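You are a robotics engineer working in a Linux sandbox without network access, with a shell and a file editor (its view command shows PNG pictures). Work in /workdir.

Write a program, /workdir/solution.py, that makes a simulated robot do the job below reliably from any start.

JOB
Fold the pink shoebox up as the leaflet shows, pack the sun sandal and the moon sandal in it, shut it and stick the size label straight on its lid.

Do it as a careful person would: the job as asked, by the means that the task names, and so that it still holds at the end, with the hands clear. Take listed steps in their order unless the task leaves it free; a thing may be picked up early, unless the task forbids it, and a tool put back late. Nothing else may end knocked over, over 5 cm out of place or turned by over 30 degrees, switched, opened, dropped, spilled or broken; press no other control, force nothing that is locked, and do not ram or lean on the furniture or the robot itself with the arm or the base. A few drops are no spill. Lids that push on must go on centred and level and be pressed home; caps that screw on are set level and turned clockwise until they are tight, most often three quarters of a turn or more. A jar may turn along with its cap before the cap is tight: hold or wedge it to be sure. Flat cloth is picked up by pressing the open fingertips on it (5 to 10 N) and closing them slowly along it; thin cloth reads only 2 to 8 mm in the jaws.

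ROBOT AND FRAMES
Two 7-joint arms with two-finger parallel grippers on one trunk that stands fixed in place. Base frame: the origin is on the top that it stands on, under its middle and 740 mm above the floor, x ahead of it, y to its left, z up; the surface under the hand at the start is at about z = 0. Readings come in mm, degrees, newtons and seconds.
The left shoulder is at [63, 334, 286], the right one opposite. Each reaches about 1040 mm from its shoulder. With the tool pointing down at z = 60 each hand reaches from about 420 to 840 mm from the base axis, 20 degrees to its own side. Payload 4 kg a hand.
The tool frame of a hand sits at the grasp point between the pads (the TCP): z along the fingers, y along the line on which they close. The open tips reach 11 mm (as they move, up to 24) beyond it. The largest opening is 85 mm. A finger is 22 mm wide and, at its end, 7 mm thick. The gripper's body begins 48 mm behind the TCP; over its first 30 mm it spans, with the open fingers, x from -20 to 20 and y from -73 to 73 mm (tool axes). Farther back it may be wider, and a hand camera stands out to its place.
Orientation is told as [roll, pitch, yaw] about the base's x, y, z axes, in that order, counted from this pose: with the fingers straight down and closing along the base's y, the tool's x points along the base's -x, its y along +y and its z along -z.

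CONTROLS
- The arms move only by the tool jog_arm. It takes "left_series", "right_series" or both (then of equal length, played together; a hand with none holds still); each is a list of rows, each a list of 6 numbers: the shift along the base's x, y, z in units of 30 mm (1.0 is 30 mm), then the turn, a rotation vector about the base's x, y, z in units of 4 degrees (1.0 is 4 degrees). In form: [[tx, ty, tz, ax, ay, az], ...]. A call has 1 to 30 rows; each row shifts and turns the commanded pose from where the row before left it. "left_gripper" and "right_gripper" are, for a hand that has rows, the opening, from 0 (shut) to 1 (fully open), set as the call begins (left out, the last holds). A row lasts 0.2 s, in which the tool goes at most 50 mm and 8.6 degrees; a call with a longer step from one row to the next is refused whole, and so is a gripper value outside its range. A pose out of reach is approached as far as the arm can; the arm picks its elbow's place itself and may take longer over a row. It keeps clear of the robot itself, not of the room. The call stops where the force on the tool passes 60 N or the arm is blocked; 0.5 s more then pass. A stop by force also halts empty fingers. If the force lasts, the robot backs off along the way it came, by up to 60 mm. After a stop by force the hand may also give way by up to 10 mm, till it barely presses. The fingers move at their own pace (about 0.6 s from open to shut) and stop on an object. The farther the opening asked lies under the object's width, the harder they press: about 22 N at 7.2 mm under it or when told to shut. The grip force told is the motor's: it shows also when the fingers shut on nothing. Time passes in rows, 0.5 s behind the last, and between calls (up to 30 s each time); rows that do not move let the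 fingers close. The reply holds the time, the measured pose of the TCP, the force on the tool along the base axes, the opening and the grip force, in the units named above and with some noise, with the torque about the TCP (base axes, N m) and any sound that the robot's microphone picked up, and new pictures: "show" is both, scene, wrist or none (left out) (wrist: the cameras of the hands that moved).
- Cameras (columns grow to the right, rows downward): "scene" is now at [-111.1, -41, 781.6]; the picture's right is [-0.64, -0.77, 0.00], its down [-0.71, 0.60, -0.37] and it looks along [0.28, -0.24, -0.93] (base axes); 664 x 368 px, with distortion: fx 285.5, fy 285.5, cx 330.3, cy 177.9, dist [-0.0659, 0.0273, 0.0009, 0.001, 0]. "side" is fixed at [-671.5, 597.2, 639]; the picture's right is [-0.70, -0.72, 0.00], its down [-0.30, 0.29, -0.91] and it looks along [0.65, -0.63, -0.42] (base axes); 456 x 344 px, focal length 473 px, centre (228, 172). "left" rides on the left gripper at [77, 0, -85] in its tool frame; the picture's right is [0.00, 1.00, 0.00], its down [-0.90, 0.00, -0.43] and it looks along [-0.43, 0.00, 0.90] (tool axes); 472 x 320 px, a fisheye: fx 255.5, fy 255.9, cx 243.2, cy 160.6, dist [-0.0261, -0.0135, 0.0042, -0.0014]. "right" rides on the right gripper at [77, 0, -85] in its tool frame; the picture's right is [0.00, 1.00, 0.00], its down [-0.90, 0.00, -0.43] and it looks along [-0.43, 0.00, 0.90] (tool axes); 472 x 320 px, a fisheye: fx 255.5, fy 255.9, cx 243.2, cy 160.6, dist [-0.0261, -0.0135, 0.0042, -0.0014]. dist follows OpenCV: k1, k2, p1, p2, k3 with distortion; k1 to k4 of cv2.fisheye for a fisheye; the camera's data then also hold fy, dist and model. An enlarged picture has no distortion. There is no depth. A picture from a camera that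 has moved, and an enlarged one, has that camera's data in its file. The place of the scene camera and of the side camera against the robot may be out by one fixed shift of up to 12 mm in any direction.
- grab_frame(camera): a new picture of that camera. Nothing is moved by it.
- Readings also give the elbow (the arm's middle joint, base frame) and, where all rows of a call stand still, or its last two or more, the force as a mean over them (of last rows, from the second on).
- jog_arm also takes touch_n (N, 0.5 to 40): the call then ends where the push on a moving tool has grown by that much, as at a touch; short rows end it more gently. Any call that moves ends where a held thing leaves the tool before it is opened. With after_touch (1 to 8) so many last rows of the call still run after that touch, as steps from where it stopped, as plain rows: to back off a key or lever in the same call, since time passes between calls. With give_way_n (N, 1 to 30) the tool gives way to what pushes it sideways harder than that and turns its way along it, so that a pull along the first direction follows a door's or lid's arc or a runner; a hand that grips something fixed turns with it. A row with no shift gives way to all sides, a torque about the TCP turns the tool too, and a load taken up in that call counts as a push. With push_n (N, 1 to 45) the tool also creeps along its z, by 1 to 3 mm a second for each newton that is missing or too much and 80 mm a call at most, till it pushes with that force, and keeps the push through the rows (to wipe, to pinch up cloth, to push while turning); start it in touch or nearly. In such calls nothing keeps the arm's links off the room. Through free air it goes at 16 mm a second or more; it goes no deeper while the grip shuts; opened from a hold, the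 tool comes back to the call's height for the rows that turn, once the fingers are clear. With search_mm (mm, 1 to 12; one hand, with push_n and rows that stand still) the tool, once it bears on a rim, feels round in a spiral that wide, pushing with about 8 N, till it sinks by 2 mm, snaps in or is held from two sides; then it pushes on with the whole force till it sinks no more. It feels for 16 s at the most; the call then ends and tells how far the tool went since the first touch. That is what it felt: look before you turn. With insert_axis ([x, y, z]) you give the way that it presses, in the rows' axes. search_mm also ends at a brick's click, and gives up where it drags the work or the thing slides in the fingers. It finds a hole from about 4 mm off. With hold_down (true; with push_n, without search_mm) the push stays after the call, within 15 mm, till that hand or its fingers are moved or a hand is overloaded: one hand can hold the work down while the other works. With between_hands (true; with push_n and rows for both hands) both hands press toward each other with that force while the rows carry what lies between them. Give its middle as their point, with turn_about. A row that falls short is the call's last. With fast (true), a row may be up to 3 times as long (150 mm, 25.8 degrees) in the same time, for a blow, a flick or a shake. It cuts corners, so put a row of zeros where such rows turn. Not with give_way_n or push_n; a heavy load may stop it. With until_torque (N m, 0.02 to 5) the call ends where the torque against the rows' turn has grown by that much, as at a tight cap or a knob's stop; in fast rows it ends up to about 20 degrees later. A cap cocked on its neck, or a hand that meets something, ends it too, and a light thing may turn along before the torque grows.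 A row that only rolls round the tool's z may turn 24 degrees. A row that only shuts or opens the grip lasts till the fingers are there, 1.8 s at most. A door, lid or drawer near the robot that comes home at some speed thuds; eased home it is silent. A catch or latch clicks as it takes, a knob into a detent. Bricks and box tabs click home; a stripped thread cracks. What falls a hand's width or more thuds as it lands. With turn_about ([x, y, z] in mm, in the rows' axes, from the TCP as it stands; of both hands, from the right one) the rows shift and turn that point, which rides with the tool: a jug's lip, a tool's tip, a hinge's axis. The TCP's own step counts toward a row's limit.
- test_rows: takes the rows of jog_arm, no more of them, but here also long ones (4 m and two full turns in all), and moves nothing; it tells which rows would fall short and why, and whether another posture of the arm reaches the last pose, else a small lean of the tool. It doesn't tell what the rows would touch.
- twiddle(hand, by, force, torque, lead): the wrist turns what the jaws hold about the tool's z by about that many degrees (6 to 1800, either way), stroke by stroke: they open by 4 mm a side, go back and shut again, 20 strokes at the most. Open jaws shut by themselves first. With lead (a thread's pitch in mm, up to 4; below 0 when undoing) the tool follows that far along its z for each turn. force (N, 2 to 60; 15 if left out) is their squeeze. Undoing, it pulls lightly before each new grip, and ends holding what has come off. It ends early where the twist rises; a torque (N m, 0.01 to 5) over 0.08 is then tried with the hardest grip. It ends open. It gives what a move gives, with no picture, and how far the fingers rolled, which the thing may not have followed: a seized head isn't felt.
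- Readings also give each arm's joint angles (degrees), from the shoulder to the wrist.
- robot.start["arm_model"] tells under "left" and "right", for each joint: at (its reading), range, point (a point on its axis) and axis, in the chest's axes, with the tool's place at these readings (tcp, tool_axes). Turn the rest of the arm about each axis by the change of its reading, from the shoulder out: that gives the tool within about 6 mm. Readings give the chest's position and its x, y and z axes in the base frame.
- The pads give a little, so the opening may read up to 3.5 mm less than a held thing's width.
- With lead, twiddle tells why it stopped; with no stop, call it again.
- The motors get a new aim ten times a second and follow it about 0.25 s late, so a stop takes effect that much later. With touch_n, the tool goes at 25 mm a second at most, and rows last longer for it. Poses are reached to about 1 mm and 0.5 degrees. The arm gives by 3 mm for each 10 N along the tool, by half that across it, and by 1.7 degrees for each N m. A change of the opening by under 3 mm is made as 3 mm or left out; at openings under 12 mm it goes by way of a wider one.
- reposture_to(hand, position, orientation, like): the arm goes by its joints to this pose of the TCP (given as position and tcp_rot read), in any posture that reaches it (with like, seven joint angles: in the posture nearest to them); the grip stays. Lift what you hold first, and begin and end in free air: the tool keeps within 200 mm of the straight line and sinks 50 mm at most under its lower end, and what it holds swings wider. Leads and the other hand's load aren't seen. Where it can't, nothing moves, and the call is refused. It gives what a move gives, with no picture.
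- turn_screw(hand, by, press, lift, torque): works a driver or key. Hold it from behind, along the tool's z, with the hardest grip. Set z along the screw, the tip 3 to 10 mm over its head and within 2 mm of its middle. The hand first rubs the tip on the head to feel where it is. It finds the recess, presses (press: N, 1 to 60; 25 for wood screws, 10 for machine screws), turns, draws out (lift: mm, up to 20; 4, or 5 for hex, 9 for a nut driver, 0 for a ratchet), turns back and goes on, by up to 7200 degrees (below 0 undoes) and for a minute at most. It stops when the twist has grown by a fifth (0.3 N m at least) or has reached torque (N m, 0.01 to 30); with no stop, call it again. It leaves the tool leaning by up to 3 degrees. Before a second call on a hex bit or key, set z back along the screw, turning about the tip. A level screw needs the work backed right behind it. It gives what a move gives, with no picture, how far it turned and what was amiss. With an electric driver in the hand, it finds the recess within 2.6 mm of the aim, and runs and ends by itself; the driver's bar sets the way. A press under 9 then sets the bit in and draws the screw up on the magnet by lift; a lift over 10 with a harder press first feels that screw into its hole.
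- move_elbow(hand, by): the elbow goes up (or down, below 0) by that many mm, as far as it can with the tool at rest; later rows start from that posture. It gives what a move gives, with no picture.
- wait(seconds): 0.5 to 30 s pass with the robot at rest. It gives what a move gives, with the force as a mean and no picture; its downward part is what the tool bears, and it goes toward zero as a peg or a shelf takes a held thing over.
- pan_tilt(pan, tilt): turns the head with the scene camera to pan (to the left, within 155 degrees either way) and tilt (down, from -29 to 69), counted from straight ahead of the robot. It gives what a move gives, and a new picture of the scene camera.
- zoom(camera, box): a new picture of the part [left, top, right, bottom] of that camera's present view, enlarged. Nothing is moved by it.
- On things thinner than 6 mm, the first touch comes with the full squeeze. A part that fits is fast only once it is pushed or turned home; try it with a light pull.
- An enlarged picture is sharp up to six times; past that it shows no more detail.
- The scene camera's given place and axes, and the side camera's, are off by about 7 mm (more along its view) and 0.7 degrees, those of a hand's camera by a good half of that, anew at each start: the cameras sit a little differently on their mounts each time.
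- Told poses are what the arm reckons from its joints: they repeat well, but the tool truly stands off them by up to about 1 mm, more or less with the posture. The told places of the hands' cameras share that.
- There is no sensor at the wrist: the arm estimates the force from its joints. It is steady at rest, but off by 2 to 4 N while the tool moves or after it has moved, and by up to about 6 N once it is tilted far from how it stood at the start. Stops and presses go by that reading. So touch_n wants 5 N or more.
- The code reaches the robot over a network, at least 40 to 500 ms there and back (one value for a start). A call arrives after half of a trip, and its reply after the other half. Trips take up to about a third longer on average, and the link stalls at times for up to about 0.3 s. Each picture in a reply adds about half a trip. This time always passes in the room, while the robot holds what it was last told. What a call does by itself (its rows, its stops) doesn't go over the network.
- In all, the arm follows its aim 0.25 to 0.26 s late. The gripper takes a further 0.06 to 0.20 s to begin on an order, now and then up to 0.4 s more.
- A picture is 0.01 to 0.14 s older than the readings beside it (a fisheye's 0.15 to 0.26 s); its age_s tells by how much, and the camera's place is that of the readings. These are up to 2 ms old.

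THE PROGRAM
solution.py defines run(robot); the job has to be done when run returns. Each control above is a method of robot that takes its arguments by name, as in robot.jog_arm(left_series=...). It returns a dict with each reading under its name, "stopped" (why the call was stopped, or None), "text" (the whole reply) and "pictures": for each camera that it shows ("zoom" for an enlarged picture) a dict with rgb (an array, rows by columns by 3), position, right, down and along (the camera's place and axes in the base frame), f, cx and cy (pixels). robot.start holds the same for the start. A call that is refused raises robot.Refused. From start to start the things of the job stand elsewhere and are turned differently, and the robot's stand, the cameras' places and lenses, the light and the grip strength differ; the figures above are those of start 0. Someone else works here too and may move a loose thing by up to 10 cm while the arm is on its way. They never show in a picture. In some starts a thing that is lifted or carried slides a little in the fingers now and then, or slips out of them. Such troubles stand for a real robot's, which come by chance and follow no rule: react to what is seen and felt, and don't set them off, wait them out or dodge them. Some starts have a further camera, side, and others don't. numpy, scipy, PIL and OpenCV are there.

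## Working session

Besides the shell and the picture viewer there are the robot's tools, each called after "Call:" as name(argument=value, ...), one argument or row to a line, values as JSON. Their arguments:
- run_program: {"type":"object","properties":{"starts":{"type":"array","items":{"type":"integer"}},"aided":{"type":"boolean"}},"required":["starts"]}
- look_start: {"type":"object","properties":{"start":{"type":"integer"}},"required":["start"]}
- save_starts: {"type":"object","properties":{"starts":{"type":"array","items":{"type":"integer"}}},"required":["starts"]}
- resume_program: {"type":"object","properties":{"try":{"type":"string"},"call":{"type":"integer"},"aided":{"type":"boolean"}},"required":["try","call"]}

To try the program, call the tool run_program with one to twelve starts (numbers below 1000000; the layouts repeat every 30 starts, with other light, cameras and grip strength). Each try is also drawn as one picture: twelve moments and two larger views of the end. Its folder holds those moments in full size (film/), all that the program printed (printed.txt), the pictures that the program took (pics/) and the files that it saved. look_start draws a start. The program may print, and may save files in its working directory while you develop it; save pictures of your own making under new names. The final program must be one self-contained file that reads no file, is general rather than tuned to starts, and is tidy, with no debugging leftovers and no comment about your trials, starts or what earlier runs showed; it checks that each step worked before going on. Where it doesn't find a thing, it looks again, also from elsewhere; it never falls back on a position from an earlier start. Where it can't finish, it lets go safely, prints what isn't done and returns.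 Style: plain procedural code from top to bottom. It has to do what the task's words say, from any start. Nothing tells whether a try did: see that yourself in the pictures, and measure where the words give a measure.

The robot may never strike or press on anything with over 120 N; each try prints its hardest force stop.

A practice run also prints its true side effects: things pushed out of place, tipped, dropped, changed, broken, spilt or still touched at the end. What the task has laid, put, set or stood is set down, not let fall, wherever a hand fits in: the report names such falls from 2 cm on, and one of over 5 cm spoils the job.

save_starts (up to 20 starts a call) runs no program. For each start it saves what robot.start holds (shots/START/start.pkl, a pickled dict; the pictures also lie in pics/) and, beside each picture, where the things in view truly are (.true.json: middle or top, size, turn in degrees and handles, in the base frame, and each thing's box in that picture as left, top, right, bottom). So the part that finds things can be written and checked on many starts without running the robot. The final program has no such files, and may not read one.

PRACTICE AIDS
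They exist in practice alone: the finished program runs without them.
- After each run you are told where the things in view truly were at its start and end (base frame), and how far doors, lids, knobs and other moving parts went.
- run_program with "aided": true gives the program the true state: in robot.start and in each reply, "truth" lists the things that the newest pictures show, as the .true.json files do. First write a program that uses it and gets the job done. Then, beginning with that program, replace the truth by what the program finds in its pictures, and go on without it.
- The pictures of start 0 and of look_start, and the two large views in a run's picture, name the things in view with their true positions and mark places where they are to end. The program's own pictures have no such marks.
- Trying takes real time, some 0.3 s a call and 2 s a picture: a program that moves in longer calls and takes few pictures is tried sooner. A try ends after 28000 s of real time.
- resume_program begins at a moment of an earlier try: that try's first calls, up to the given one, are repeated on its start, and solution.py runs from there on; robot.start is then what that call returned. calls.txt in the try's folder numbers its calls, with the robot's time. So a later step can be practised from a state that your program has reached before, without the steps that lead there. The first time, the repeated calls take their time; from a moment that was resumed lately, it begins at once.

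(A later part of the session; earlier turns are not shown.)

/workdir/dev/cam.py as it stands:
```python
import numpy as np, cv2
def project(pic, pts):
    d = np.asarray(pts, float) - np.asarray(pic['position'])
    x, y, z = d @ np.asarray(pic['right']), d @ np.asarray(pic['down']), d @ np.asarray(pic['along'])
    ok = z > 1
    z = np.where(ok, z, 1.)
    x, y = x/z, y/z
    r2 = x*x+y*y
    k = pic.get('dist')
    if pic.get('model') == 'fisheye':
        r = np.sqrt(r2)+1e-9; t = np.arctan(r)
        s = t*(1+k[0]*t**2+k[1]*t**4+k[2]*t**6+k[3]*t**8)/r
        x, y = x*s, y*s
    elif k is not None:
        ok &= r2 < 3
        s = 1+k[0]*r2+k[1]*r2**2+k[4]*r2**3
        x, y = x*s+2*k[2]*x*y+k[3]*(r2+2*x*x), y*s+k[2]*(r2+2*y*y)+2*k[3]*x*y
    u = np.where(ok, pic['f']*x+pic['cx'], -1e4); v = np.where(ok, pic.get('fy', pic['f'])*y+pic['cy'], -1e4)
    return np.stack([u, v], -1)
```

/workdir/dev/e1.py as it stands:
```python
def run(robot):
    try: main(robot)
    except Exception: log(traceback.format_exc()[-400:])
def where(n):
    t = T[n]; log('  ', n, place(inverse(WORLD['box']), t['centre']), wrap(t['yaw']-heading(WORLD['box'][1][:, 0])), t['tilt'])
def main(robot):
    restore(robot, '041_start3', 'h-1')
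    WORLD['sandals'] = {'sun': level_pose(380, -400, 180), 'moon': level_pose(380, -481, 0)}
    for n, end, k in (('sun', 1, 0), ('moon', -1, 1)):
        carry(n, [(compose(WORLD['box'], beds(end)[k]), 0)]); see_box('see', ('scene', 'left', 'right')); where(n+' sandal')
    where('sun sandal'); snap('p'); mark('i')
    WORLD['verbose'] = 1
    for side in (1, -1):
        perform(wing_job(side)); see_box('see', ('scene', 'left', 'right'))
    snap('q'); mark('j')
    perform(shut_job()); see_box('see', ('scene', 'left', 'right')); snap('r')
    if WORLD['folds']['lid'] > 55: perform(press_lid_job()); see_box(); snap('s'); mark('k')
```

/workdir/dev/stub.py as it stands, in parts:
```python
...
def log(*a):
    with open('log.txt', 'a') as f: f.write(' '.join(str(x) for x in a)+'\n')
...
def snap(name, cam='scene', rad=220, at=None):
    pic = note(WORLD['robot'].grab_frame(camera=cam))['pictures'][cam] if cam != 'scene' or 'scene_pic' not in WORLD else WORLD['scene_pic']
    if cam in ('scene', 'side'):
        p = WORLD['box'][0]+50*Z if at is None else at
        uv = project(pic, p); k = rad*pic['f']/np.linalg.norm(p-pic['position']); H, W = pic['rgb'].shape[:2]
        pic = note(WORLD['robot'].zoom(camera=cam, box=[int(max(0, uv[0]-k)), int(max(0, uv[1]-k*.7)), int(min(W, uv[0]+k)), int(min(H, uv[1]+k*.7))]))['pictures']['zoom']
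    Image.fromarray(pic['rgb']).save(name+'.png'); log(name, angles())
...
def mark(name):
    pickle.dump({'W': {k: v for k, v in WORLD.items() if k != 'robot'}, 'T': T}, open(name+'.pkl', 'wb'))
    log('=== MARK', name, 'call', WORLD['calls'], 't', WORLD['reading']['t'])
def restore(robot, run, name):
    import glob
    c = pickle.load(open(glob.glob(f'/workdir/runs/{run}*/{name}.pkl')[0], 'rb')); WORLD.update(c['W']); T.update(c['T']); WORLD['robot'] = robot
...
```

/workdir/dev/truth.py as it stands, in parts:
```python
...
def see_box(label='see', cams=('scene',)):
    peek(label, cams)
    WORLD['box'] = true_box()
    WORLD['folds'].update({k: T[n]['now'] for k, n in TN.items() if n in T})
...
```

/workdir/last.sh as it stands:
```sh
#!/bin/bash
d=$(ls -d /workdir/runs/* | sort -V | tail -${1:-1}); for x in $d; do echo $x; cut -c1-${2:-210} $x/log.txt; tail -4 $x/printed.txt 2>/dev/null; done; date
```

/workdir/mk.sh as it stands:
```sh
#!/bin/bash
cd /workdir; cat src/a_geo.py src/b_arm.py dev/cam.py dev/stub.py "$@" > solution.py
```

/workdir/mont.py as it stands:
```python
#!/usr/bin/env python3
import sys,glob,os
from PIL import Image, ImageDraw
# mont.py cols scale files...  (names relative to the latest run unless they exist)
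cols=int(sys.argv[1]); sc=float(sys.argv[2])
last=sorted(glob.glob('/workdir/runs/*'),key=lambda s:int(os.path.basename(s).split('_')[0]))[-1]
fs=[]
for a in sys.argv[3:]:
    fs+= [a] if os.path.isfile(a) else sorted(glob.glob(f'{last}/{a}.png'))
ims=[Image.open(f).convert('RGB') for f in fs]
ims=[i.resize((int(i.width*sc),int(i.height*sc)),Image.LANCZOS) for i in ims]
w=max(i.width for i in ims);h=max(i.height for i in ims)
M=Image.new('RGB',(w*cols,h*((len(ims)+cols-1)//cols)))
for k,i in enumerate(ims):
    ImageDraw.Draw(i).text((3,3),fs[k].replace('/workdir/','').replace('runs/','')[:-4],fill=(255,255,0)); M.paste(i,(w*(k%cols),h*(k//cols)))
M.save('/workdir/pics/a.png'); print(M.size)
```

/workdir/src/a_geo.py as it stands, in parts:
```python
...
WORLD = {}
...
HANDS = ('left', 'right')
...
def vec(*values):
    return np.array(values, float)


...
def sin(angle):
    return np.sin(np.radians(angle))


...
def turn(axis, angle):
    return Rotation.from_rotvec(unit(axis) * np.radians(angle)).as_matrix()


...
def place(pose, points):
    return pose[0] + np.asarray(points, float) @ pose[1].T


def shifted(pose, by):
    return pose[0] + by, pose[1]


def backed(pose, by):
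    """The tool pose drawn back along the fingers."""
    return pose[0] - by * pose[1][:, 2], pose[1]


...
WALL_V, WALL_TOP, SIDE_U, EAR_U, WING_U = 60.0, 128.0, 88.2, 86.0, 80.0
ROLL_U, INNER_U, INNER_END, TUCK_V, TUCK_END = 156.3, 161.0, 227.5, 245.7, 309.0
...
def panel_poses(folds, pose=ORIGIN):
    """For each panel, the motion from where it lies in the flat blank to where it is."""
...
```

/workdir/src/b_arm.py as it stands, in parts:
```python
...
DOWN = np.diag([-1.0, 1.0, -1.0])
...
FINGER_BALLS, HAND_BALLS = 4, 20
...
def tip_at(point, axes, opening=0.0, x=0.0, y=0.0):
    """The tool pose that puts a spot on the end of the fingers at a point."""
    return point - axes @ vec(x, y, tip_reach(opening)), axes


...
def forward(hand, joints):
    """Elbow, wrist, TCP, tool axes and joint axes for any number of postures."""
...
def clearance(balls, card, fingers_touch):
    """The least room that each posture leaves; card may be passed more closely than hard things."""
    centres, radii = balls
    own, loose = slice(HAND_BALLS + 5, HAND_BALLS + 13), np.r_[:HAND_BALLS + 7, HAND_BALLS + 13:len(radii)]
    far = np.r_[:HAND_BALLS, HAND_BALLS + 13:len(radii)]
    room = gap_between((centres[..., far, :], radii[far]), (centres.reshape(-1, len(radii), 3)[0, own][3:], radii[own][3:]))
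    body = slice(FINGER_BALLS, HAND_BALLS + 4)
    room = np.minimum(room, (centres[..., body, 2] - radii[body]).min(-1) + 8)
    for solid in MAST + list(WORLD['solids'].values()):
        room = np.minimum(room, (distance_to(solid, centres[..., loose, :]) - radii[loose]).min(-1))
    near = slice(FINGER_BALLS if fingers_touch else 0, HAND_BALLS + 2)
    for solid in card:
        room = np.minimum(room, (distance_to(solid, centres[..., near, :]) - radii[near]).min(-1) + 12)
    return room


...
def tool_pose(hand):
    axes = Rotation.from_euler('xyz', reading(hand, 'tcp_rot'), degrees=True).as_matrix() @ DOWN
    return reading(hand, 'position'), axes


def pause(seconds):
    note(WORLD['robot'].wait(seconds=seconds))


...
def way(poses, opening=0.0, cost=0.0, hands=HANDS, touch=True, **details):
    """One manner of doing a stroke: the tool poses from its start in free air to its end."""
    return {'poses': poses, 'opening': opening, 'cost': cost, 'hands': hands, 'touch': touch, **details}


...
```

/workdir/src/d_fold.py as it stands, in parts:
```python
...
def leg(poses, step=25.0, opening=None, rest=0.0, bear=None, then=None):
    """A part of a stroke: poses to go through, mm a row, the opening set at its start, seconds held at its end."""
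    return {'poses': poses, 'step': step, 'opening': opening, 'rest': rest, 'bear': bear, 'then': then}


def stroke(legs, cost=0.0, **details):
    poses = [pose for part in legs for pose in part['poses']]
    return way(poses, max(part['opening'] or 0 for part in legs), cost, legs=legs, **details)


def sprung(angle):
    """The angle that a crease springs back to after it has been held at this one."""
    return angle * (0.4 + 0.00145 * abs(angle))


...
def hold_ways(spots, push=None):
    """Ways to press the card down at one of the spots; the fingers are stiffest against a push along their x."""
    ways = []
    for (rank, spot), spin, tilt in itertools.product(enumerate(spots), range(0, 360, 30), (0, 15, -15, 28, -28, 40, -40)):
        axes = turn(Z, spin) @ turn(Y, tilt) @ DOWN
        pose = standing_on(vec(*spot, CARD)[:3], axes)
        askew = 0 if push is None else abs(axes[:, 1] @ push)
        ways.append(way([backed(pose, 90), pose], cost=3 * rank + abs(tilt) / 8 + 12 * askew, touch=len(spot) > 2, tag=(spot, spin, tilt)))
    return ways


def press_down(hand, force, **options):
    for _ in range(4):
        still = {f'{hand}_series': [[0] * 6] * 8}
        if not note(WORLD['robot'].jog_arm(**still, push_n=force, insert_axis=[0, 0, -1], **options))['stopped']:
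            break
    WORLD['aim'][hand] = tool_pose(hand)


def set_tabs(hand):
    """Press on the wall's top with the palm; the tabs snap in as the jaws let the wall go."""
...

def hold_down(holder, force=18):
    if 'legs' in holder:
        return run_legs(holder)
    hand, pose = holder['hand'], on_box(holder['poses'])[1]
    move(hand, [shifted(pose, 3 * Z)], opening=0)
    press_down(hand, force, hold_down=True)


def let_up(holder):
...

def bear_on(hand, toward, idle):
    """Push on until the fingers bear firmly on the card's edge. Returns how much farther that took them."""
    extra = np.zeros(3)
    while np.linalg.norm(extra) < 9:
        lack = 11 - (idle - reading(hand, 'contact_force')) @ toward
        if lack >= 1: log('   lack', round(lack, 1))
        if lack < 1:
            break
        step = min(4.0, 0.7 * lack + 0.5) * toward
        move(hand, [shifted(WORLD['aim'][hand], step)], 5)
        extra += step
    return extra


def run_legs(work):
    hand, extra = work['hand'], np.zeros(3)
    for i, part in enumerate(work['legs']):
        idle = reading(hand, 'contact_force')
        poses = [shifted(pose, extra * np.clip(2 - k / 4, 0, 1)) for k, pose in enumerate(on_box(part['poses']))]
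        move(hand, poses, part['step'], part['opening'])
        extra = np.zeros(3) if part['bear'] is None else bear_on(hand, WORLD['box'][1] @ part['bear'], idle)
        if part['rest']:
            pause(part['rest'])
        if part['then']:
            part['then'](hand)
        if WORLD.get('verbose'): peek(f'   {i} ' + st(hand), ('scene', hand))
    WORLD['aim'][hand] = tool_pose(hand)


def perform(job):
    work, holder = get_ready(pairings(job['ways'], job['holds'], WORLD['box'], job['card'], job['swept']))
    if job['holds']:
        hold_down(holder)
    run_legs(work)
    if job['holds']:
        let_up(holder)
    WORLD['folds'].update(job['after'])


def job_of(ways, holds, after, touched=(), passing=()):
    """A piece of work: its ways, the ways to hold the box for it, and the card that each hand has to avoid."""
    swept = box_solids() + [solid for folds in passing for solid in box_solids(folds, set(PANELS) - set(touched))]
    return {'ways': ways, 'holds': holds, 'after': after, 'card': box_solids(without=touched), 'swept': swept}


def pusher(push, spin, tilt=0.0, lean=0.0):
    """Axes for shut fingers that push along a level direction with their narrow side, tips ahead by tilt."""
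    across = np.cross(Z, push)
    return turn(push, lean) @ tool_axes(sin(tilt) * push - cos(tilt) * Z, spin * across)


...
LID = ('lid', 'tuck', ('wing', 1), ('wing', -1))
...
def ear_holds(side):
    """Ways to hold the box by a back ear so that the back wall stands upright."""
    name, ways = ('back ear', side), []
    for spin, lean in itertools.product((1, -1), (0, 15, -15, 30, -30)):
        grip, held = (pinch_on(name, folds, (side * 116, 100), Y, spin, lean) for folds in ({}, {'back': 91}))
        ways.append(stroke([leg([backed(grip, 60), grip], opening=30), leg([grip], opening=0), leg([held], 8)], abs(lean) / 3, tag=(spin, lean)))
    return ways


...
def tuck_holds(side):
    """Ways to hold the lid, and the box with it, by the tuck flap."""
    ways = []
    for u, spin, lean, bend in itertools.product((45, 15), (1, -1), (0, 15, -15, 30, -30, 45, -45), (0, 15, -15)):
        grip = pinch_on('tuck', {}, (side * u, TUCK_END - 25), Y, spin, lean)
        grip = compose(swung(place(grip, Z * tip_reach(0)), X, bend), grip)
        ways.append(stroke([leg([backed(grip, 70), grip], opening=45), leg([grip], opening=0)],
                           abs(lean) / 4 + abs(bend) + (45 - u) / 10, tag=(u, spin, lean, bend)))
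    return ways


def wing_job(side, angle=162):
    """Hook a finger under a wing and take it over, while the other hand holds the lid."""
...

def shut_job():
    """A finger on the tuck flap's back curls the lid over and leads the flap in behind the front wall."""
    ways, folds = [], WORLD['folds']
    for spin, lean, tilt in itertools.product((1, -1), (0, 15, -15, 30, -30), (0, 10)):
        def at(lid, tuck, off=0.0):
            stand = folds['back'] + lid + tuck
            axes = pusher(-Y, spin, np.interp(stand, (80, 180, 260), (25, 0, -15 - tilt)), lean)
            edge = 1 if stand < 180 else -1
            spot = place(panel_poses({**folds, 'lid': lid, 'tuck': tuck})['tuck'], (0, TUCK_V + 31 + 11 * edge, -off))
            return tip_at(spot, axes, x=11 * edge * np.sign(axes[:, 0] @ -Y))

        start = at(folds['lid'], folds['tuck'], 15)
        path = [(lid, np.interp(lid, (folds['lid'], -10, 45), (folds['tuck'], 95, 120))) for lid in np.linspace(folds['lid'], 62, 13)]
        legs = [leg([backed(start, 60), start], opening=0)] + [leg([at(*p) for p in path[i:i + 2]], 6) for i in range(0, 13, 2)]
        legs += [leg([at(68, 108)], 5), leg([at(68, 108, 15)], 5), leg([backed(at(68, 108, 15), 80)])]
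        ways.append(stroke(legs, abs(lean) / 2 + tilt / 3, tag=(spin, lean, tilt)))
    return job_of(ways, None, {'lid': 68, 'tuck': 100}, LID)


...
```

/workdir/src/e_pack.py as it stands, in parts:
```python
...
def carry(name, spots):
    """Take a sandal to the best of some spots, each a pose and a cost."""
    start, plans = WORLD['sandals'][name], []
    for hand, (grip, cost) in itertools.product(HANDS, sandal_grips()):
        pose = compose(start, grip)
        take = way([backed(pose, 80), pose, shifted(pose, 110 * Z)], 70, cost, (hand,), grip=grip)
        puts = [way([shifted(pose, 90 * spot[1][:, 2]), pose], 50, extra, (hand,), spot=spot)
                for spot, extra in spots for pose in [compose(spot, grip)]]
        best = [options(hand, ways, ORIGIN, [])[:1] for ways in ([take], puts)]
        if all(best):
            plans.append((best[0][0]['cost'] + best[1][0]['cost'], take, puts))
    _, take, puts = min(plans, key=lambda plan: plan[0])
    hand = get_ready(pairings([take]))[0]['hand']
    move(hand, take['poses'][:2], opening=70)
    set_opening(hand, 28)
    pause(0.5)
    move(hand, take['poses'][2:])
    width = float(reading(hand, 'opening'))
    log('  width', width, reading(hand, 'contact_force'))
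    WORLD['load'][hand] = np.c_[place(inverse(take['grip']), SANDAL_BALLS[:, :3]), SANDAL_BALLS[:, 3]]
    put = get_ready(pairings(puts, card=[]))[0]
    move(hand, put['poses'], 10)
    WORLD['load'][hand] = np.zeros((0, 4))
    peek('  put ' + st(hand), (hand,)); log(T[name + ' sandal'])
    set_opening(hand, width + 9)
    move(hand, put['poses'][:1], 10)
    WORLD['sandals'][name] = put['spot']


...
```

```bash
cd /workdir && ./last.sh;  ./mont.py 2 1 '[p-s]'
```

```text
/workdir/runs/043_start3
  ready 7 [('right', 4, 65, None), ('left', 21, 0, None)] dq 7.0 real 13
  width 42.0 [ 0.7  0.7 -4.1]
  ready 6 [('right', 7, 61, None), ('left', 0, 0, None)] dq 0.0 real 22
  put r e[0,0,0] F[5,-9,45] o41.6 #277 t598 box[346,86,1]y-90t0 front=89 back=88 lid=-54 tuck?49 fe+=90 be+=90 o+=90 r+=91 i+=88 fe-?90 be-=90 o-?90 r-=93 i-=86
{'name': 'sun sandal', 'centre': [373.0, 56.0, 50.0], 'size': [49.0, 128.0, 28.0], 'yaw': -178.0, 'tilt': 42, 'foot_top_z': [-5.0, 106.0]}
see #282 t602 box[349,84,1]y-88t0 back=89
   sun sandal [25.6 20.2 49. ] -98.71835800165547 33
  ready 6 [('right', 8, 65, None), ('left', 0, 0, None)] dq 1.0 real 38
  width 43.2 [ 0.6  1.7 -5.3]
  ready 7 [('right', 7, 61, None), ('left', 0, 0, None)] dq 2.0 real 47
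  put r e[-3,2,11] F[0,-1,17] o42.4 #292 t623 box[356,83,1]y-86t0
{'name': 'moon sandal', 'centre': [332.0, 87.0, 35.0], 'size': [49.0, 128.0, 28.0], 'yaw': -2.0, 'tilt': 19, 'foot_top_z': [-1.0, 70.0]}
see #297 t628 box[357,78,1]y-87t0 lid=-53
   moon sandal [ -0.2 -24.   16. ] 86.13759477388822 0
   sun sandal [24.2 22.8 46. ] -65.86240522611176 65
p #299 t628 
=== MARK i call 299 t 627.6
  ready 13 [('right', 10, 34, (1, 15, 38)), ('left', 2, 52, (45, 1, 0, 0))] dq 2.0 real 65
   0 l e[0,-1,0] F[0,-1,1] o44.8 #304 t639 tuck=48
   1 l e[0,-1,0] F[-1,0,1] o2.0 #307 t640 
   0 r e[0,0,0] F[-1,1,-5] o0.0 #310 t643 
   1 r e[0,0,0] F[1,1,-2] o0.0 #314 t654 box[357,79,1]y-87t0 w+=164
   2 r e[0,0,0] F[0,2,-4] o0.0 #317 t658 w+=97
see #322 t661 
  ready 9 [('left', 11, 35, (1, 15, 38)), ('right', 5, 52, (45, 1, 0, 0))] dq 2.0 real 118
   0 r e[0,0,-1] F[2,0,-1] o45.6 #328 t674 
   1 r e[0,0,0] F[-1,-1,-2] o2.0 #331 t676 box[358,79,1]y-87t0
   0 l e[0,-1,-1] F[-2,1,2] o0.0 #334 t679 
   1 l e[0,0,0] F[-1,0,1] o0.0 #338 t690 box[358,78,1]y-87t0 lid=-54 w-=163
   2 l e[0,-1,0] F[0,-1,2] o0.0 #341 t694 w-=96
see #346 t697 
q #348 t697 
=== MARK j call 348 t 696.7
  ready 6 [('right', 42, 64, (1, -30, 0)), ('left', 0, 0, None)] dq 1.0 real 171
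   0 r e[0,0,1] F[0,1,-4] o0.0 #352 t706 
   1 r e[1,0,0] F[-1,0,-2] o0.0 #355 t709 back=90 lid=-41 tuck=49
   2 r e[0,0,1] F[-2,3,-4] o0.0 #358 t712 lid=-22 tuck=72
   3 r e[0,1,2] F[0,0,1] o0.0 #361 t715 back=91 lid=-3 tuck=95
   4 r e[0,0,2] F[1,-1,-2] o0.0 #364 t718 box[358,78,3]y-87t2 front=90 back=89 lid=21 tuck=105 w+=96
   5 r e[-1,0,1] F[0,1,-4] o0.0 #367 t720 box[377,80,1]y-84t0 lid=44 tuck=64
   6 r e[1,0,0] F[0,1,-4] o0.0 #370 t723 box[382,79,1]y-86t0 lid=58
   7 r e[0,0,0] F[0,1,-2] o0.0 #373 t725 box[383,79,1]y-86t0 lid=64
   8 r e[1,0,0] F[1,0,-4] o0.0 #376 t727 lid=65 tuck=69
   9 r e[1,0,0] F[-1,1,-4] o0.0 #379 t729 lid=59 tuck=68
   10 r e[0,0,0] F[-1,0,-4] o0.0 #382 t730 lid=27 tuck=51
see #385 t730 
r #387 t730 
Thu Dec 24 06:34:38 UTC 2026
(1328, 740)
```

View /workdir/pics/a.png

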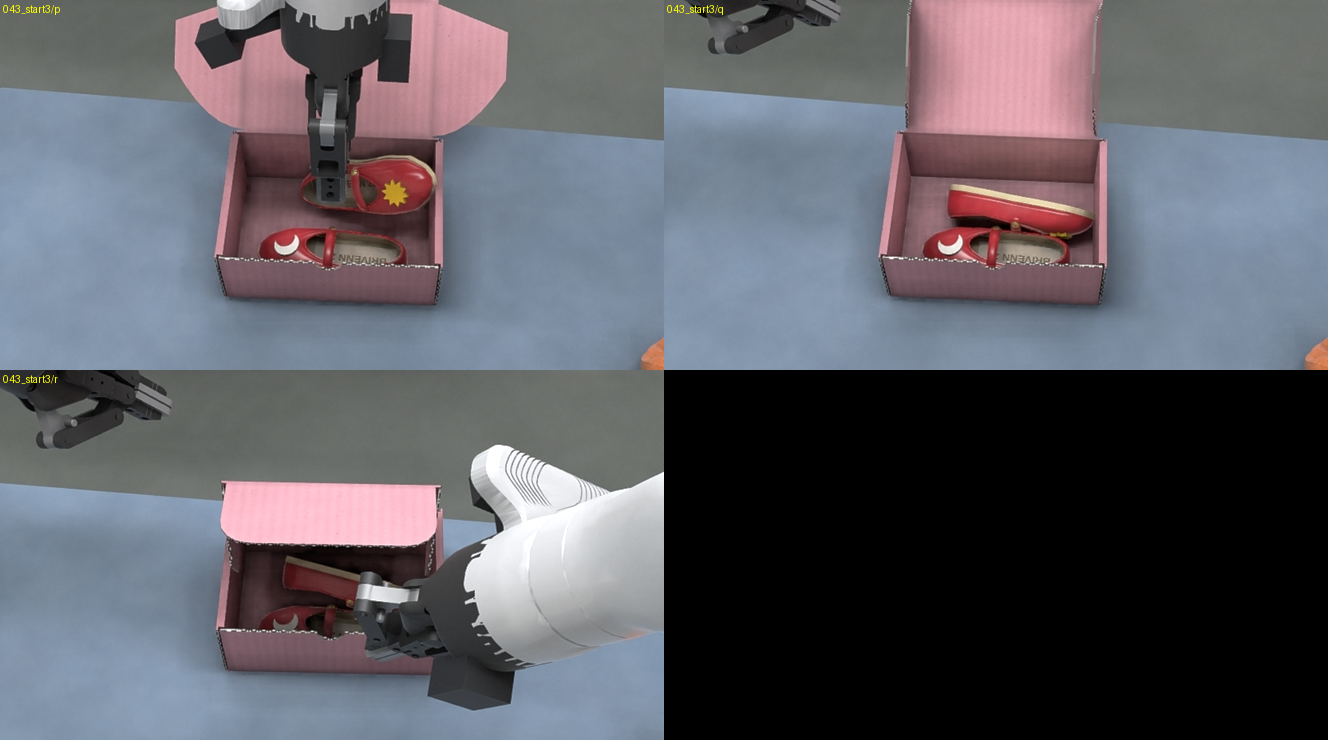

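```bash
cd /workdir
python3 - <<'E'
s=open('src/d_fold.py').read()
a=s.index("def shut_job"); s=s[:a]+'''def touching(point, normal, axes, leading):
    """The pose in which shut fingertips rest on a surface, with their edge that faces one way over a point."""
    corners = np.array([(x, y, 0) for x in (11, -11) for y in (6.5, -6.5)]) @ axes.T
    edge = axes[:, :2] @ ((11, 6.5) * np.clip(4 * leading @ axes[:, :2], -1, 1))
    return tip_at(point - edge - normal * ((corners - edge) @ normal).min(), axes)


def on_back(name, spot, folds, axes, leading, off=0.0):
    """The pose in which the fingertips touch the outer face of a panel."""
    panel = panel_poses({**WORLD['folds'], **folds})[name]
    return touching(place(panel, (*spot, -off)), -panel[1][:, 2], axes, leading)


def raise_lid_job():
    """A finger behind the tuck flap brings the lid up and forward."""
    ways, lid, tuck = [], WORLD['folds']['lid'], WORLD['folds']['tuck']
    for spin, lean, tilt in itertools.product((1, -1), (0, 15, -15, 30, -30), (20, 35)):
        def at(a, off=0.0):
            axes = pusher(-Y, spin, tilt - np.interp(a, (-50, 0), (0, 20)), lean)
            return on_back('tuck', (0, TUCK_V + 35), {'lid': a, 'tuck': tuck + min(20, (a - lid) / 2)}, axes, -Y, off)

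        legs = [leg([backed(at(lid, 18), 60), at(lid, 18)], opening=0),
                leg([at(a) for a in np.linspace(lid, 56, 9)], 10, rest=3),
                leg([at(40), at(25), at(12, 8), backed(at(12, 8), 40)], 12)]
        ways.append(stroke([legs], abs(lean) / 2 + (tilt - 20) / 5, tag=(spin, lean, tilt)))
    return job_of(ways, None, {'lid': 20, 'tuck': tuck}, LID)


def shut_job():
    """One hand brings the lid down while the other guides the tuck flap in behind the front wall."""
    guides, closers, lid, tuck = [], [], WORLD['folds']['lid'], WORLD['folds']['tuck']
    for u, spin, lean, tilt in itertools.product((35, -35), (1, -1), (0, 20, -20, 40, -40), (15, 30, 45)):
        axes = pusher(Y, spin, tilt, lean)
        curl = [on_back('tuck', (u, TUCK_V + 50), {'lid': 50, 'tuck': a}, axes, Y) for a in np.linspace(tuck - 18, 113, 7)]
        away = shifted(curl[-1], -30 * Y)
        acts = [[leg([backed(curl[0], 90), curl[0]], opening=0), leg(curl, 8)], [leg([away, backed(away, 50)], 12)]]
        guides.append(stroke(acts, abs(lean) / 3 + abs(tilt - 25) / 5, tag=(u, spin, lean, tilt)))
    for u, spin, lean, tilt in itertools.product((35, -35), (1, -1), (0, 20, -20, 40, -40), (5, 20, 40)):
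        def at(angles, off=0.0, v=WALL_TOP + 65):
            return [on_back('lid', (u, v), {'lid': a}, pusher(-Y, spin, tilt, lean), -Y, off) for a in angles]

        acts = [[leg([backed(*at([lid], 22), 80)] + at([lid], 22), opening=0), leg(at(np.linspace(lid, 50, 4)), 6)],
                [leg(at([56, 62, 68]), 2)],
                [leg(at([76, 82, 88]), 3, then=lambda hand: press_down(hand, 12)), leg(at([90], 70), 8)]]
        closers.append(stroke(acts, abs(lean) / 3 + abs(tilt - 15) / 5, tag=(u, spin, lean, tilt)))
    job = job_of(guides, closers, {'lid': 90, 'tuck': 90}, LID)
    return {**job, 'swept': job['card']}
'''
a=s.index("def stroke("); b=s.index("def sprung")
s=s[:a]+'''def stroke(acts, cost=0.0, **details):
    """A way made of acts, each a list of legs; the two hands take turns, act by act."""
    legs = [part for act in acts for part in act]
    poses = [pose for part in legs for pose in part['poses']]
    return way(poses, max(part['opening'] or 0 for part in legs), cost, acts=acts, **details)


'''+s[b:]
s=s.replace("stroke(legs,","stroke([legs],")
s=s.replace("""        ways.append(way([backed(pose, 90), pose], cost=3 * rank + abs(tilt) / 8 + 12 * askew, touch=len(spot) > 2, tag=(spot, spin, tilt)))""",
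"""        acts = [[leg([backed(pose, 90), shifted(pose, 3 * Z)], opening=0, then=hold_down)],
                [leg([shifted(pose, 20 * Z), backed(shifted(pose, 20 * Z), 80)])]]
        ways.append(stroke(acts, 3 * rank + abs(tilt) / 8 + 12 * askew, touch=len(spot) > 2, tag=(spot, spin, tilt)))""")
a=s.index("def hold_down("); b=s.index("def bear_on")
s=s[:a]+'''def hold_down(hand):
    press_down(hand, 18, hold_down=True)


'''+s[b:]
s=s.replace('''def run_legs(work):
    hand, extra = work['hand'], np.zeros(3)
    for i, part in enumerate(work['legs']):''','''def run_legs(hand, legs):
    extra = np.zeros(3)
    for i, part in enumerate(legs):''').replace("""    WORLD['aim'][hand] = tool_pose(hand)


def perform""","""

def perform""").replace('''    if job['holds']:
        hold_down(holder)
    run_legs(work)
    if job['holds']:
        let_up(holder)
''','''    for held, worked in itertools.zip_longest(holder.get('acts', []), work['acts'], fillvalue=[]):
        run_legs(holder['hand'], held)
        run_legs(work['hand'], worked)
    WORLD['aim'] = {hand: tool_pose(hand) for hand in HANDS}
''')
s=s.replace("""stroke([leg([backed(grip, 60), grip], opening=30), leg([grip], opening=0), leg([held], 8)], abs""","""stroke([[leg([backed(grip, 60), grip], opening=30), leg([grip], opening=0), leg([held], 8)],
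                            [leg([held], opening=30), leg([backed(held, 60)])]], abs""")
s=s.replace("""stroke([leg([backed(grip, 70), grip], opening=45), leg([grip], opening=0)],""","""stroke([[leg([backed(grip, 70), grip], opening=45), leg([grip], opening=0)],
                            [leg([grip], opening=45), leg([backed(grip, 70)])]],""")
open('src/d_fold.py','w').write(s)
s=open('src/b_arm.py').read()
s=s.replace("near = slice(FINGER_BALLS if fingers_touch else 0, HAND_BALLS + 2)","near = np.r_[FINGER_BALLS if fingers_touch else 0:HAND_BALLS + 2, HAND_BALLS + 13:len(radii)]")
open('src/b_arm.py','w').write(s)
s=open('src/e_pack.py').read()
s=s.replace("way([shifted(pose, 90 * spot[1][:, 2]), pose], 50","way([shifted(pose, 140 * spot[1][:, 2]), pose], 50")
open('src/e_pack.py','w').write(s)
s=open('dev/e1.py').read()
a=s.index("    WORLD['verbose'] = 1")
s=s[:a]+'''    for side in (1, -1):
        perform(wing_job(side)); see_box('see', ('scene', 'left', 'right'))
    mark('j')
    WORLD['verbose'] = 1
    perform(raise_lid_job()); see_box('see', ('scene', 'left', 'right')); snap('r'); mark('k')
    perform(shut_job()); see_box(); log(WORLD['clicks']); pause(10); snap('s'); mark('l')
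'''
open('dev/e1.py','w').write(s)
E
./mk.sh dev/truth.py src/d_fold.py src/e_pack.py dev/e1.py; python3 dev/fake.py runs/041_start3/h-1.pkl 2>&1 | grep -E '  ready|NONE|Error|!!!'
```

```text
  ready 7 [('right', 4, 65, None), ('left', 21, 0, None)] dq 0.0 real 1
  ready 6 [('right', 7, 61, None), ('left', 0, 0, None)] dq 0.0 real 1
  ready 6 [('right', 8, 65, None), ('left', 0, 0, None)] dq 0.0 real 1
  ready 7 [('right', 6, 61, None), ('left', 0, 0, None)] dq 0.0 real 1
  ready 6 [('right', 9, 34, (1, 15, 38)), ('left', 3, 52, (45, 1, 0, 0))] dq 0.0 real 2
  ready 6 [('left', 10, 34, (1, 15, 38)), ('right', 5, 52, (45, 1, 0, 0))] dq 0.0 real 2
  ready 18 [('right', 15, 112, (1, -15, 20)), ('left', 0, 0, None)] dq 0.0 real 3
  ready 78 [('right', 5, 52, (35, 1, 0, 30)), ('left', 4, 72, (-35, 1, 0, 5))] dq 0.0 real 4
```

```bash
cd /workdir && sed -i 's/\[leg(\[shifted(pose, 20 \* Z), backed(shifted(pose, 20 \* Z), 80)\])\]\]/[leg([shifted(pose, 28 * Z), backed(shifted(pose, 28 * Z), 75)])]]/' src/d_fold.py && ./mk.sh dev/truth.py src/d_fold.py src/e_pack.py dev/e1.py
```

```text
(no output)
```

Call:
resume_program(
  try="041_start3",
  call=266,
  aided=true,
)

```text
start 3: the program ran to its end; ended at 773 s after 109 calls; force stops 0; side effects: none; picture: runs/044_start3/film.png
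truly, at the start (base frame, mm): pink shoebox middle [306.0, 490.0, 1.0], turned 173.0 degrees; sun sandal middle [332.0, 55.0, 14.0], turned -19.0 degrees; pink shoebox inside top [305.0, 486.0, 2.0], turned 173.0 degrees; moon sandal middle [38.0, 145.0, 14.0], turned -13.0 degrees; size label middle [299.0, 723.0, 75.0], turned 101.0 degrees; label feeder middle [263.0, 716.0, 38.0], turned 101.0 degrees; pink shoebox right front ear middle [206.0, 596.0, 1.0], turned to -0.0 degrees (shut 90.0, open 0.0); pink shoebox right wall top middle [148.0, 510.0, 1.0], turned to 0.0 degrees (shut 90.0, open 0.0); pink shoebox right outer wall middle [185.0, 506.0, 1.0], turned to -0.0 degrees (shut 90.0, open 0.0); pink shoebox right inner wall middle [113.0, 515.0, 1.0], turned to 0.0 degrees (shut 90.0, open 0.0); pink shoebox front wall middle [318.0, 583.0, 1.0], turned to 0.0 degrees (shut 90.0, open 0.0); pink shoebox tuck flap middle [271.0, 216.0, 1.0], turned to -0.0 degrees (shut 90.0, open 0.0); pink shoebox left lid wing middle [387.0, 290.0, 1.0], turned to 0.0 degrees (shut 90.0, open 0.0); pink shoebox right back ear middle [182.0, 413.0, 1.0], turned to 0.0 degrees (shut 90.0, open 0.0); pink shoebox lid middle [282.0, 304.0, 1.0], turned to 0.0 degrees (shut 90.0, open 0.0); pink shoebox left front ear middle [430.0, 567.0, 1.0], turned to -0.0 degrees (shut 90.0, open 0.0)
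truly, at the end (base frame, mm): pink shoebox middle [376.0, 56.0, 1.0], turned -80.0 degrees; sun sandal middle [402.0, 61.0, 16.0], turned -170.0 degrees; pink shoebox inside top [380.0, 57.0, 2.0], turned -80.0 degrees; moon sandal middle [356.0, 52.0, 16.0], turned 7.0 degrees; size label middle [299.0, 723.0, 75.0], turned 101.0 degrees; pink shoebox lid middle [387.0, 58.0, 104.0], turned to 52.5 degrees (shut 90.0, open 0.0); pink shoebox tuck flap middle [310.0, 45.0, 137.0], turned to 39.8 degrees (shut 90.0, open 0.0); pink shoebox left lid wing middle [358.0, 132.0, 84.0], turned to 95.1 degrees (shut 90.0, open 0.0); pink shoebox left wall top middle [361.0, 141.0, 69.0], turned to 93.0 degrees (shut 90.0, open 0.0); pink shoebox right lid wing middle [385.0, -21.0, 84.0], turned to 95.6 degrees (shut 90.0, open 0.0); pink shoebox left inner wall middle [362.0, 138.0, 35.0], turned to 86.4 degrees (shut 90.0, open 0.0); pink shoebox left outer wall middle [361.0, 143.0, 35.0], turned to 89.6 degrees (shut 90.0, open 0.0); pink shoebox back wall middle [435.0, 67.0, 35.0], turned to 91.1 degrees (shut 90.0, open 0.0); pink shoebox front wall middle [317.0, 46.0, 35.0], turned to 90.7 degrees (shut 90.0, open 0.0); pink shoebox right wall top middle [391.0, -29.0, 69.0], turned to 91.1 degrees (shut 90.0, open 0.0); pink shoebox right inner wall middle [391.0, -26.0, 35.0], turned to 88.3 degrees (shut 90.0, open 0.0)
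truly, parts that move: pink shoebox right front ear turns from 90 (shut) to 0 (open) degrees: -0 at the start, -0 to 89.5 on the way, 89.5 at the end; pink shoebox right wall top turns from 90 (shut) to 0 (open) degrees: 0 at the start, 0 to 91.3 on the way, 91.1 at the end; pink shoebox right outer wall turns from 90 (shut) to 0 (open) degrees: -0 at the start, -0 to 89.6 on the way, 89.6 at the end; pink shoebox right inner wall turns from 90 (shut) to 0 (open) degrees: 0 at the start, 0 to 88.3 on the way, 88.3 at the end; pink shoebox front wall turns from 90 (shut) to 0 (open) degrees: 0 at the start, 0 to 90.7 on the way, 90.7 at the end; pink shoebox tuck flap turns from 90 (shut) to 0 (open) degrees: -0 at the start, -0 to 100.5 on the way, 39.8 at the end; pink shoebox left lid wing turns from 90 (shut) to 0 (open) degrees: 0 at the start, -1.3 to 163.1 on the way, 95.1 at the end; pink shoebox right back ear turns from 90 (shut) to 0 (open) degrees: 0 at the start, 0 to 89.5 on the way, 89.5 at the end
```

```bash
cd /workdir && ./last.sh;  ./mont.py 3 0.8 '[p-s]'
```

```text
/workdir/runs/044_start3
  ready 7 [('right', 4, 65, None), ('left', 21, 0, None)] dq 4.0 real 14
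  width 42.0 [ 0.4  1.7 -4.9]
  ready 6 [('right', 7, 61, None), ('left', 0, 0, None)] dq 2.0 real 23
  put r e[0,1,-1] F[0,1,-4] o42.0 #277 t599 box[351,50,1]y-89t0 front=89 back=89 lid=-56 tuck?49 fe+?90 be+=90 o+=90 r+=91 i+=88 fe-=90 be-?90 o-=90 r-=93 i-=86
{'name': 'sun sandal', 'centre': [374.0, 50.0, 24.0], 'size': [49.0, 128.0, 28.0], 'yaw': -179.0, 'tilt': 15, 'foot_top_z': [3.0, 44.0]}
see #282 t604 box[353,50,1]y-89t0
   sun sandal [-0.5 26.  16. ] -90.14576283817512 0
  ready 6 [('right', 8, 65, None), ('left', 0, 0, None)] dq 1.0 real 37
  width 43.2 [ 0.6  0.9 -2.2]
  ready 6 [('right', 6, 61, None), ('left', 0, 0, None)] dq 2.0 real 47
  put r e[1,3,10] F[4,3,16] o43.2 #291 t625 
{'name': 'moon sandal', 'centre': [338.0, 49.0, 34.0], 'size': [49.0, 128.0, 28.0], 'yaw': 1.0, 'tilt': 14, 'foot_top_z': [14.0, 54.0]}
see #296 t631 box[359,50,1]y-89t0 lid=-55
   moon sandal [  0.6 -21.   19. ] 88.85423716182493 6
   sun sandal [-0.5 27.  16. ] -89.1457628381751 0
p #298 t631 
=== MARK i call 298 t 630.6
  ready 6 [('right', 9, 34, (1, 15, 38)), ('left', 3, 52, (45, 1, 0, 0))] dq 1.0 real 66
see #311 t662 box[359,51,1]y-89t0 tuck=48 w+=96
  ready 6 [('left', 10, 34, (1, 15, 38)), ('right', 5, 52, (45, -1, 0, 0))] dq 2.0 real 108
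see #325 t696 box[360,52,1]y-89t0 lid=-56 w-=95
=== MARK j call 325 t 696.4
  ready 15 [('right', 17, 100, (1, -30, 20)), ('left', 0, 0, None)] dq 0.0 real 146
   0 r e[0,0,0] F[1,-1,-3] o0.0 #329 t703 
   1 r e[0,0,0] F[-1,2,-3] o0.0 #334 t716 box[362,52,1]y-89t0 back?91 lid=56 tuck=60
   2 r e[1,1,1] F[-1,0,-7] o0.0 #337 t720 box[366,52,1]y-90t0 lid=20 tuck=51
see #340 t720 
r #342 t720 
=== MARK k call 342 t 719.6
  ready 73 [('right', 6, 55, (35, 1, 0, 30)), ('left', 4, 71, (-35, 1, 0, 5))] dq 3.0 real 189
   0 l e[0,0,-1] F[-1,-1,1] o0.0 #349 t738 
   1 l e[0,0,0] F[0,0,1] o0.0 #352 t741 box[365,52,1]y-89t0 lid=49
   0 r e[1,0,0] F[0,1,-3] o0.0 #355 t743 
   1 r e[0,-1,0] F[-1,0,-3] o0.0 #358 t747 box[374,55,1]y-84t0 front=90 lid=52 tuck=100
   0 l e[0,-1,0] F[-1,-1,2] o0.0 #361 t750 box[376,56,1]y-80t0 lid=69 tuck=72
   0 r e[0,0,1] F[-2,1,-3] o0.0 #364 t753 tuck=51
   0 l e[0,0,0] F[-1,-2,11] o0.0 #368 t758 front=91 lid=88 tuck=40
   1 l e[0,0,-3] F[1,0,1] o0.0 #371 t761 lid=52
see #372 t761 
1
s #375 t772 
=== MARK l call 375 t 772.4
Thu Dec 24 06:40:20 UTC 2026
(1593, 296)
```

View /workdir/pics/a.png

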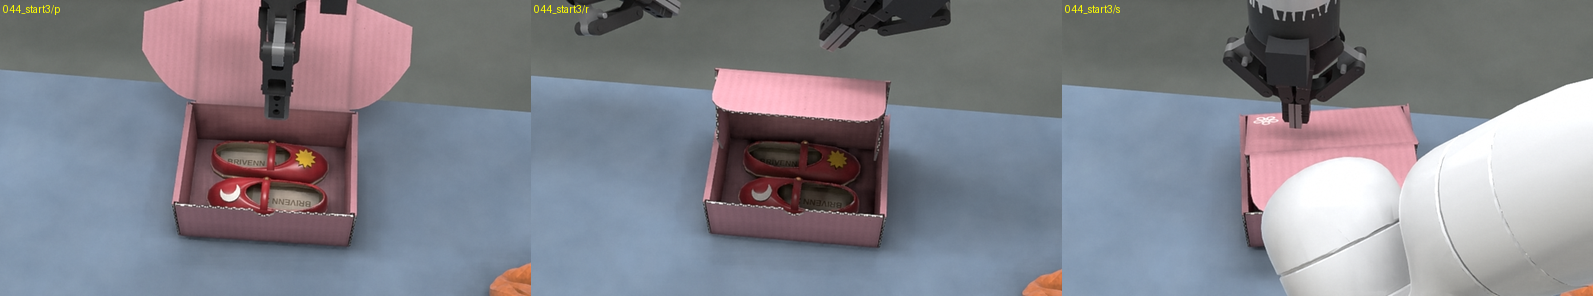

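```bash
cd /workdir && python3 - <<'E'
s=open('src/d_fold.py').read()
a=s.index("def shut_job"); s=s[:a]+'''def back_stops():
    """Ways to set the open fingers behind the back wall, so that the box cannot slide away."""
    ways = []
    for spin, lean, tilt in itertools.product((1, -1), (0, 20, -20, 40, -40), (10, 25, 45)):
        axes = pusher(-Y, spin, tilt, lean)
        stop = tip_at(vec(0, WALL_V + 1, 54 - 25 * sin(abs(lean))), axes, 50, x=11 * np.sign(axes[:, 0] @ -Y))
        near = shifted(stop, 15 * Y)
        acts = [[leg([backed(near, 80), near], opening=50), leg([stop], 6)], [leg([near, backed(near, 80)])]]
        ways.append(stroke(acts, abs(lean) / 3 + tilt / 8, tag=(spin, lean, tilt)))
    return ways


def tuck_in_job():
    """A finger on the tuck flap's back curls it under the lid and leads it in behind the front wall."""
    ways, lid, tuck = [], WORLD['folds']['lid'], WORLD['folds']['tuck']
    for spin, lean, tilt in itertools.product((1, -1), (0, 20, -20, 40, -40), (15, 30, 45)):
        def at(lid, tuck, off=0.0):
            edge = 1 if lid + tuck > 90 + tilt else -1
            return on_back('tuck', (0, TUCK_V + 33 - 11 * edge), {'lid': lid, 'tuck': tuck},
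                           pusher(Y, spin, tilt, lean), edge * Y, off)

        path = list(np.linspace((lid, tuck), (max(lid, 40), 122), 7)) + [(52, 122), (62, 118), (71, 107)]
        legs = [leg([backed(at(lid, tuck, 15), 70), at(lid, tuck, 15)], opening=0)] + [leg([at(*p) for p in path[i:i + 2]], 6) for i in range(0, 10, 2)]
        legs += [leg([at(71, 107, 20), backed(at(71, 107, 20), 70)], 10)]
        ways.append(stroke([legs], abs(lean) / 3 + abs(tilt - 20) / 5, tag=(spin, lean, tilt)))
    return job_of(ways, back_stops(), {'lid': 68, 'tuck': 100}, LID)


def press_lid_job():
    ways = []
    for spin, tilt in itertools.product(range(0, 360, 45), (0, 15, -15, 30, -30)):
        arc = [on_back('lid', (0, TUCK_V - 22), {'lid': a}, turn(Z, spin) @ turn(Y, tilt) @ DOWN, 0 * Y)
               for a in np.linspace(min(WORLD['folds']['lid'], 80) - 10, 88, 4)]
        legs = [leg([backed(arc[0], 40), arc[0]], opening=0), leg(arc, 5, then=lambda hand: press_down(hand, 15)),
                leg([shifted(arc[-1], 25 * Z), backed(arc[0], 40)], 10)]
        ways.append(stroke([legs], abs(tilt) / 2, tag=(spin, tilt)))
    return job_of(ways, None, {'lid': 90, 'tuck': 90}, LID)
'''
open('src/d_fold.py','w').write(s)
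open('dev/e1.py','w').write('''def run(robot):
    try: main(robot)
    except Exception: log(traceback.format_exc()[-400:])
def main(robot):
    restore(robot, '044_start3', 'k')
    WORLD['verbose'] = 1
    perform(tuck_in_job()); see_box(); snap('r')
    perform(press_lid_job()); see_box(); log(WORLD['clicks']); pause(10); snap('s'); mark('l')
''')
E
./mk.sh dev/truth.py src/d_fold.py src/e_pack.py dev/e1.py; python3 dev/fake.py runs/044_start3/k.pkl 2>&1 | grep -E '  ready|NONE|Error|!!!'
```

```text
  ready 12 [('left', 5, 73, (1, 0, 15)), ('right', 7, 43, (1, 0, 25))] dq 0.0 real 1
  ready 13 [('right', 3, 64, (315, 0)), ('left', 7, 0, None)] dq 0.0 real 1
```

Call:
resume_program(
  try="044_start3",
  call=342,
  aided=true,
)

```text
start 3: the program ran to its end; ended at 788 s after 52 calls; force stops 0; side effects: none; picture: runs/045_start3/film.png
truly, at the start (base frame, mm): pink shoebox middle [306.0, 490.0, 1.0], turned 173.0 degrees; sun sandal middle [332.0, 55.0, 14.0], turned -19.0 degrees; pink shoebox inside top [305.0, 486.0, 2.0], turned 173.0 degrees; moon sandal middle [38.0, 145.0, 14.0], turned -13.0 degrees; size label middle [299.0, 723.0, 75.0], turned 101.0 degrees; label feeder middle [263.0, 716.0, 38.0], turned 101.0 degrees; pink shoebox right front ear middle [206.0, 596.0, 1.0], turned to -0.0 degrees (shut 90.0, open 0.0); pink shoebox right wall top middle [148.0, 510.0, 1.0], turned to 0.0 degrees (shut 90.0, open 0.0); pink shoebox right outer wall middle [185.0, 506.0, 1.0], turned to -0.0 degrees (shut 90.0, open 0.0); pink shoebox right inner wall middle [113.0, 515.0, 1.0], turned to 0.0 degrees (shut 90.0, open 0.0); pink shoebox front wall middle [318.0, 583.0, 1.0], turned to 0.0 degrees (shut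 90.0, open 0.0); pink shoebox tuck flap middle [271.0, 216.0, 1.0], turned to -0.0 degrees (shut 90.0, open 0.0); pink shoebox left lid wing middle [387.0, 290.0, 1.0], turned to 0.0 degrees (shut 90.0, open 0.0); pink shoebox right back ear middle [182.0, 413.0, 1.0], turned to 0.0 degrees (shut 90.0, open 0.0); pink shoebox lid middle [282.0, 304.0, 1.0], turned to 0.0 degrees (shut 90.0, open 0.0); pink shoebox left front ear middle [430.0, 567.0, 1.0], turned to -0.0 degrees (shut 90.0, open 0.0)
truly, at the end (base frame, mm): pink shoebox middle [367.0, 53.0, 1.0], turned -90.0 degrees; size label middle [299.0, 723.0, 75.0], turned 101.0 degrees; pink shoebox lid middle [367.0, 53.0, 67.0], turned to 91.4 degrees (shut 90.0, open 0.0); pink shoebox right wall top middle [367.0, -33.0, 69.0], turned to 91.1 degrees (shut 90.0, open 0.0); pink shoebox left wall top middle [367.0, 139.0, 69.0], turned to 93.0 degrees (shut 90.0, open 0.0); pink shoebox front wall middle [307.0, 53.0, 35.0], turned to 89.3 degrees (shut 90.0, open 0.0); pink shoebox tuck flap middle [309.0, 53.0, 34.0], turned to 88.2 degrees (shut 90.0, open 0.0); pink shoebox right lid wing middle [367.0, -25.0, 41.0], turned to 95.7 degrees (shut 90.0, open 0.0); pink shoebox left lid wing middle [367.0, 130.0, 41.0], turned to 95.1 degrees (shut 90.0, open 0.0); pink shoebox back wall middle [427.0, 53.0, 35.0], turned to 90.6 degrees (shut 90.0, open 0.0); pink shoebox right inner wall middle [367.0, -31.0, 35.0], turned to 88.3 degrees (shut 90.0, open 0.0); pink shoebox left inner wall middle [367.0, 136.0, 35.0], turned to 86.4 degrees (shut 90.0, open 0.0); pink shoebox right outer wall middle [367.0, -36.0, 35.0], turned to 89.6 degrees (shut 90.0, open 0.0); pink shoebox left front ear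 middle [333.0, 139.0, 34.0], turned to 89.5 degrees (shut 90.0, open 0.0); pink shoebox left outer wall middle [367.0, 141.0, 35.0], turned to 89.6 degrees (shut 90.0, open 0.0); orange t-shirt middle [195.0, -254.0, 26.0], its own corners (two of the hem, then the upper outer ends) [[177.0, -246.0, 1.0], [211.0, -305.0, 1.0], [233.0, -341.0, 5.0], [128.0, -181.0, 1.0]], the middle of its top edge [195.0, -369.0, 1.0], 24% lying open
truly, parts that move: pink shoebox right front ear turns from 90 (shut) to 0 (open) degrees: -0 at the start, -0 to 89.5 on the way, 89.5 at the end; pink shoebox right wall top turns from 90 (shut) to 0 (open) degrees: 0 at the start, 0 to 91.3 on the way, 91.1 at the end; pink shoebox right outer wall turns from 90 (shut) to 0 (open) degrees: -0 at the start, -0 to 89.6 on the way, 89.6 at the end; pink shoebox right inner wall turns from 90 (shut) to 0 (open) degrees: 0 at the start, 0 to 88.3 on the way, 88.3 at the end; pink shoebox front wall turns from 90 (shut) to 0 (open) degrees: 0 at the start, 0 to 89.5 on the way, 89.3 at the end; pink shoebox tuck flap turns from 90 (shut) to 0 (open) degrees: -0 at the start, -0 to 113.5 on the way, 88.2 at the end; pink shoebox left lid wing turns from 90 (shut) to 0 (open) degrees: 0 at the start, -1.3 to 163.1 on the way, 95.1 at the end; pink shoebox right back ear turns from 90 (shut) to 0 (open) degrees: 0 at the start, 0 to 89.6 on the way, 89.6 at the end
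```

```bash
cd /workdir && ./last.sh;  ./mont.py 3 0.8 '[p-s]'
```

```text
/workdir/runs/045_start3
  ready 12 [('left', 5, 73, (1, 0, 15)), ('right', 7, 43, (1, 0, 25))] dq 3.0 real 165
   0 r e[0,0,1] F[0,0,-3] o50.0 #348 t737 box[366,52,1]y-90t0 front?89 back=91 lid=20 tuck=51 fe+?90 be+=90 o+=90 r+=91 i+=88 w+=96 fe-?90 be-=90 o-?90 r-=93 i-=86 w-=95
   1 r e[0,0,1] F[0,2,-4] o49.6 #351 t739 
   0 l e[0,0,-1] F[0,0,2] o0.0 #354 t740 
   1 l e[0,0,0] F[-1,-1,2] o0.0 #357 t743 lid=26 tuck=55
   2 l e[1,-1,0] F[0,-1,3] o0.0 #360 t745 box[368,52,1]y-89t0 lid=34 tuck=73
   3 l e[0,-1,1] F[0,-3,4] o0.0 #363 t747 box[368,52,1]y-90t0 back=90 lid=41 tuck=103
   4 l e[0,-1,1] F[0,-4,4] o0.0 #366 t749 front=90 lid=56 tuck=114
   5 l e[1,-1,-1] F[0,0,1] o0.0 #369 t752 box[367,53,1]y-90t0 front=89 back=91 lid=68 tuck=104
   6 l e[0,-1,1] F[0,-1,1] o0.0 #372 t755 
   0 r e[1,0,0] F[0,1,-4] o49.6 #375 t757 
see #376 t757 
r #378 t757 
  ready 14 [('right', 3, 64, (315, 0)), ('left', 7, 0, None)] dq 1.0 real 213
   0 r e[1,0,-1] F[-2,0,-4] o0.0 #383 t767 
   1 r e[0,0,0] F[5,0,14] o0.0 #387 t773 back=90 lid=92 tuck=88
   2 r e[1,0,-9] F[0,0,-5] o0.0 #390 t776 back=91 lid=91
see #391 t776 
1
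s #394 t788 
=== MARK l call 394 t 787.8
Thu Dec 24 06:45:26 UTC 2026
(1593, 296)
```

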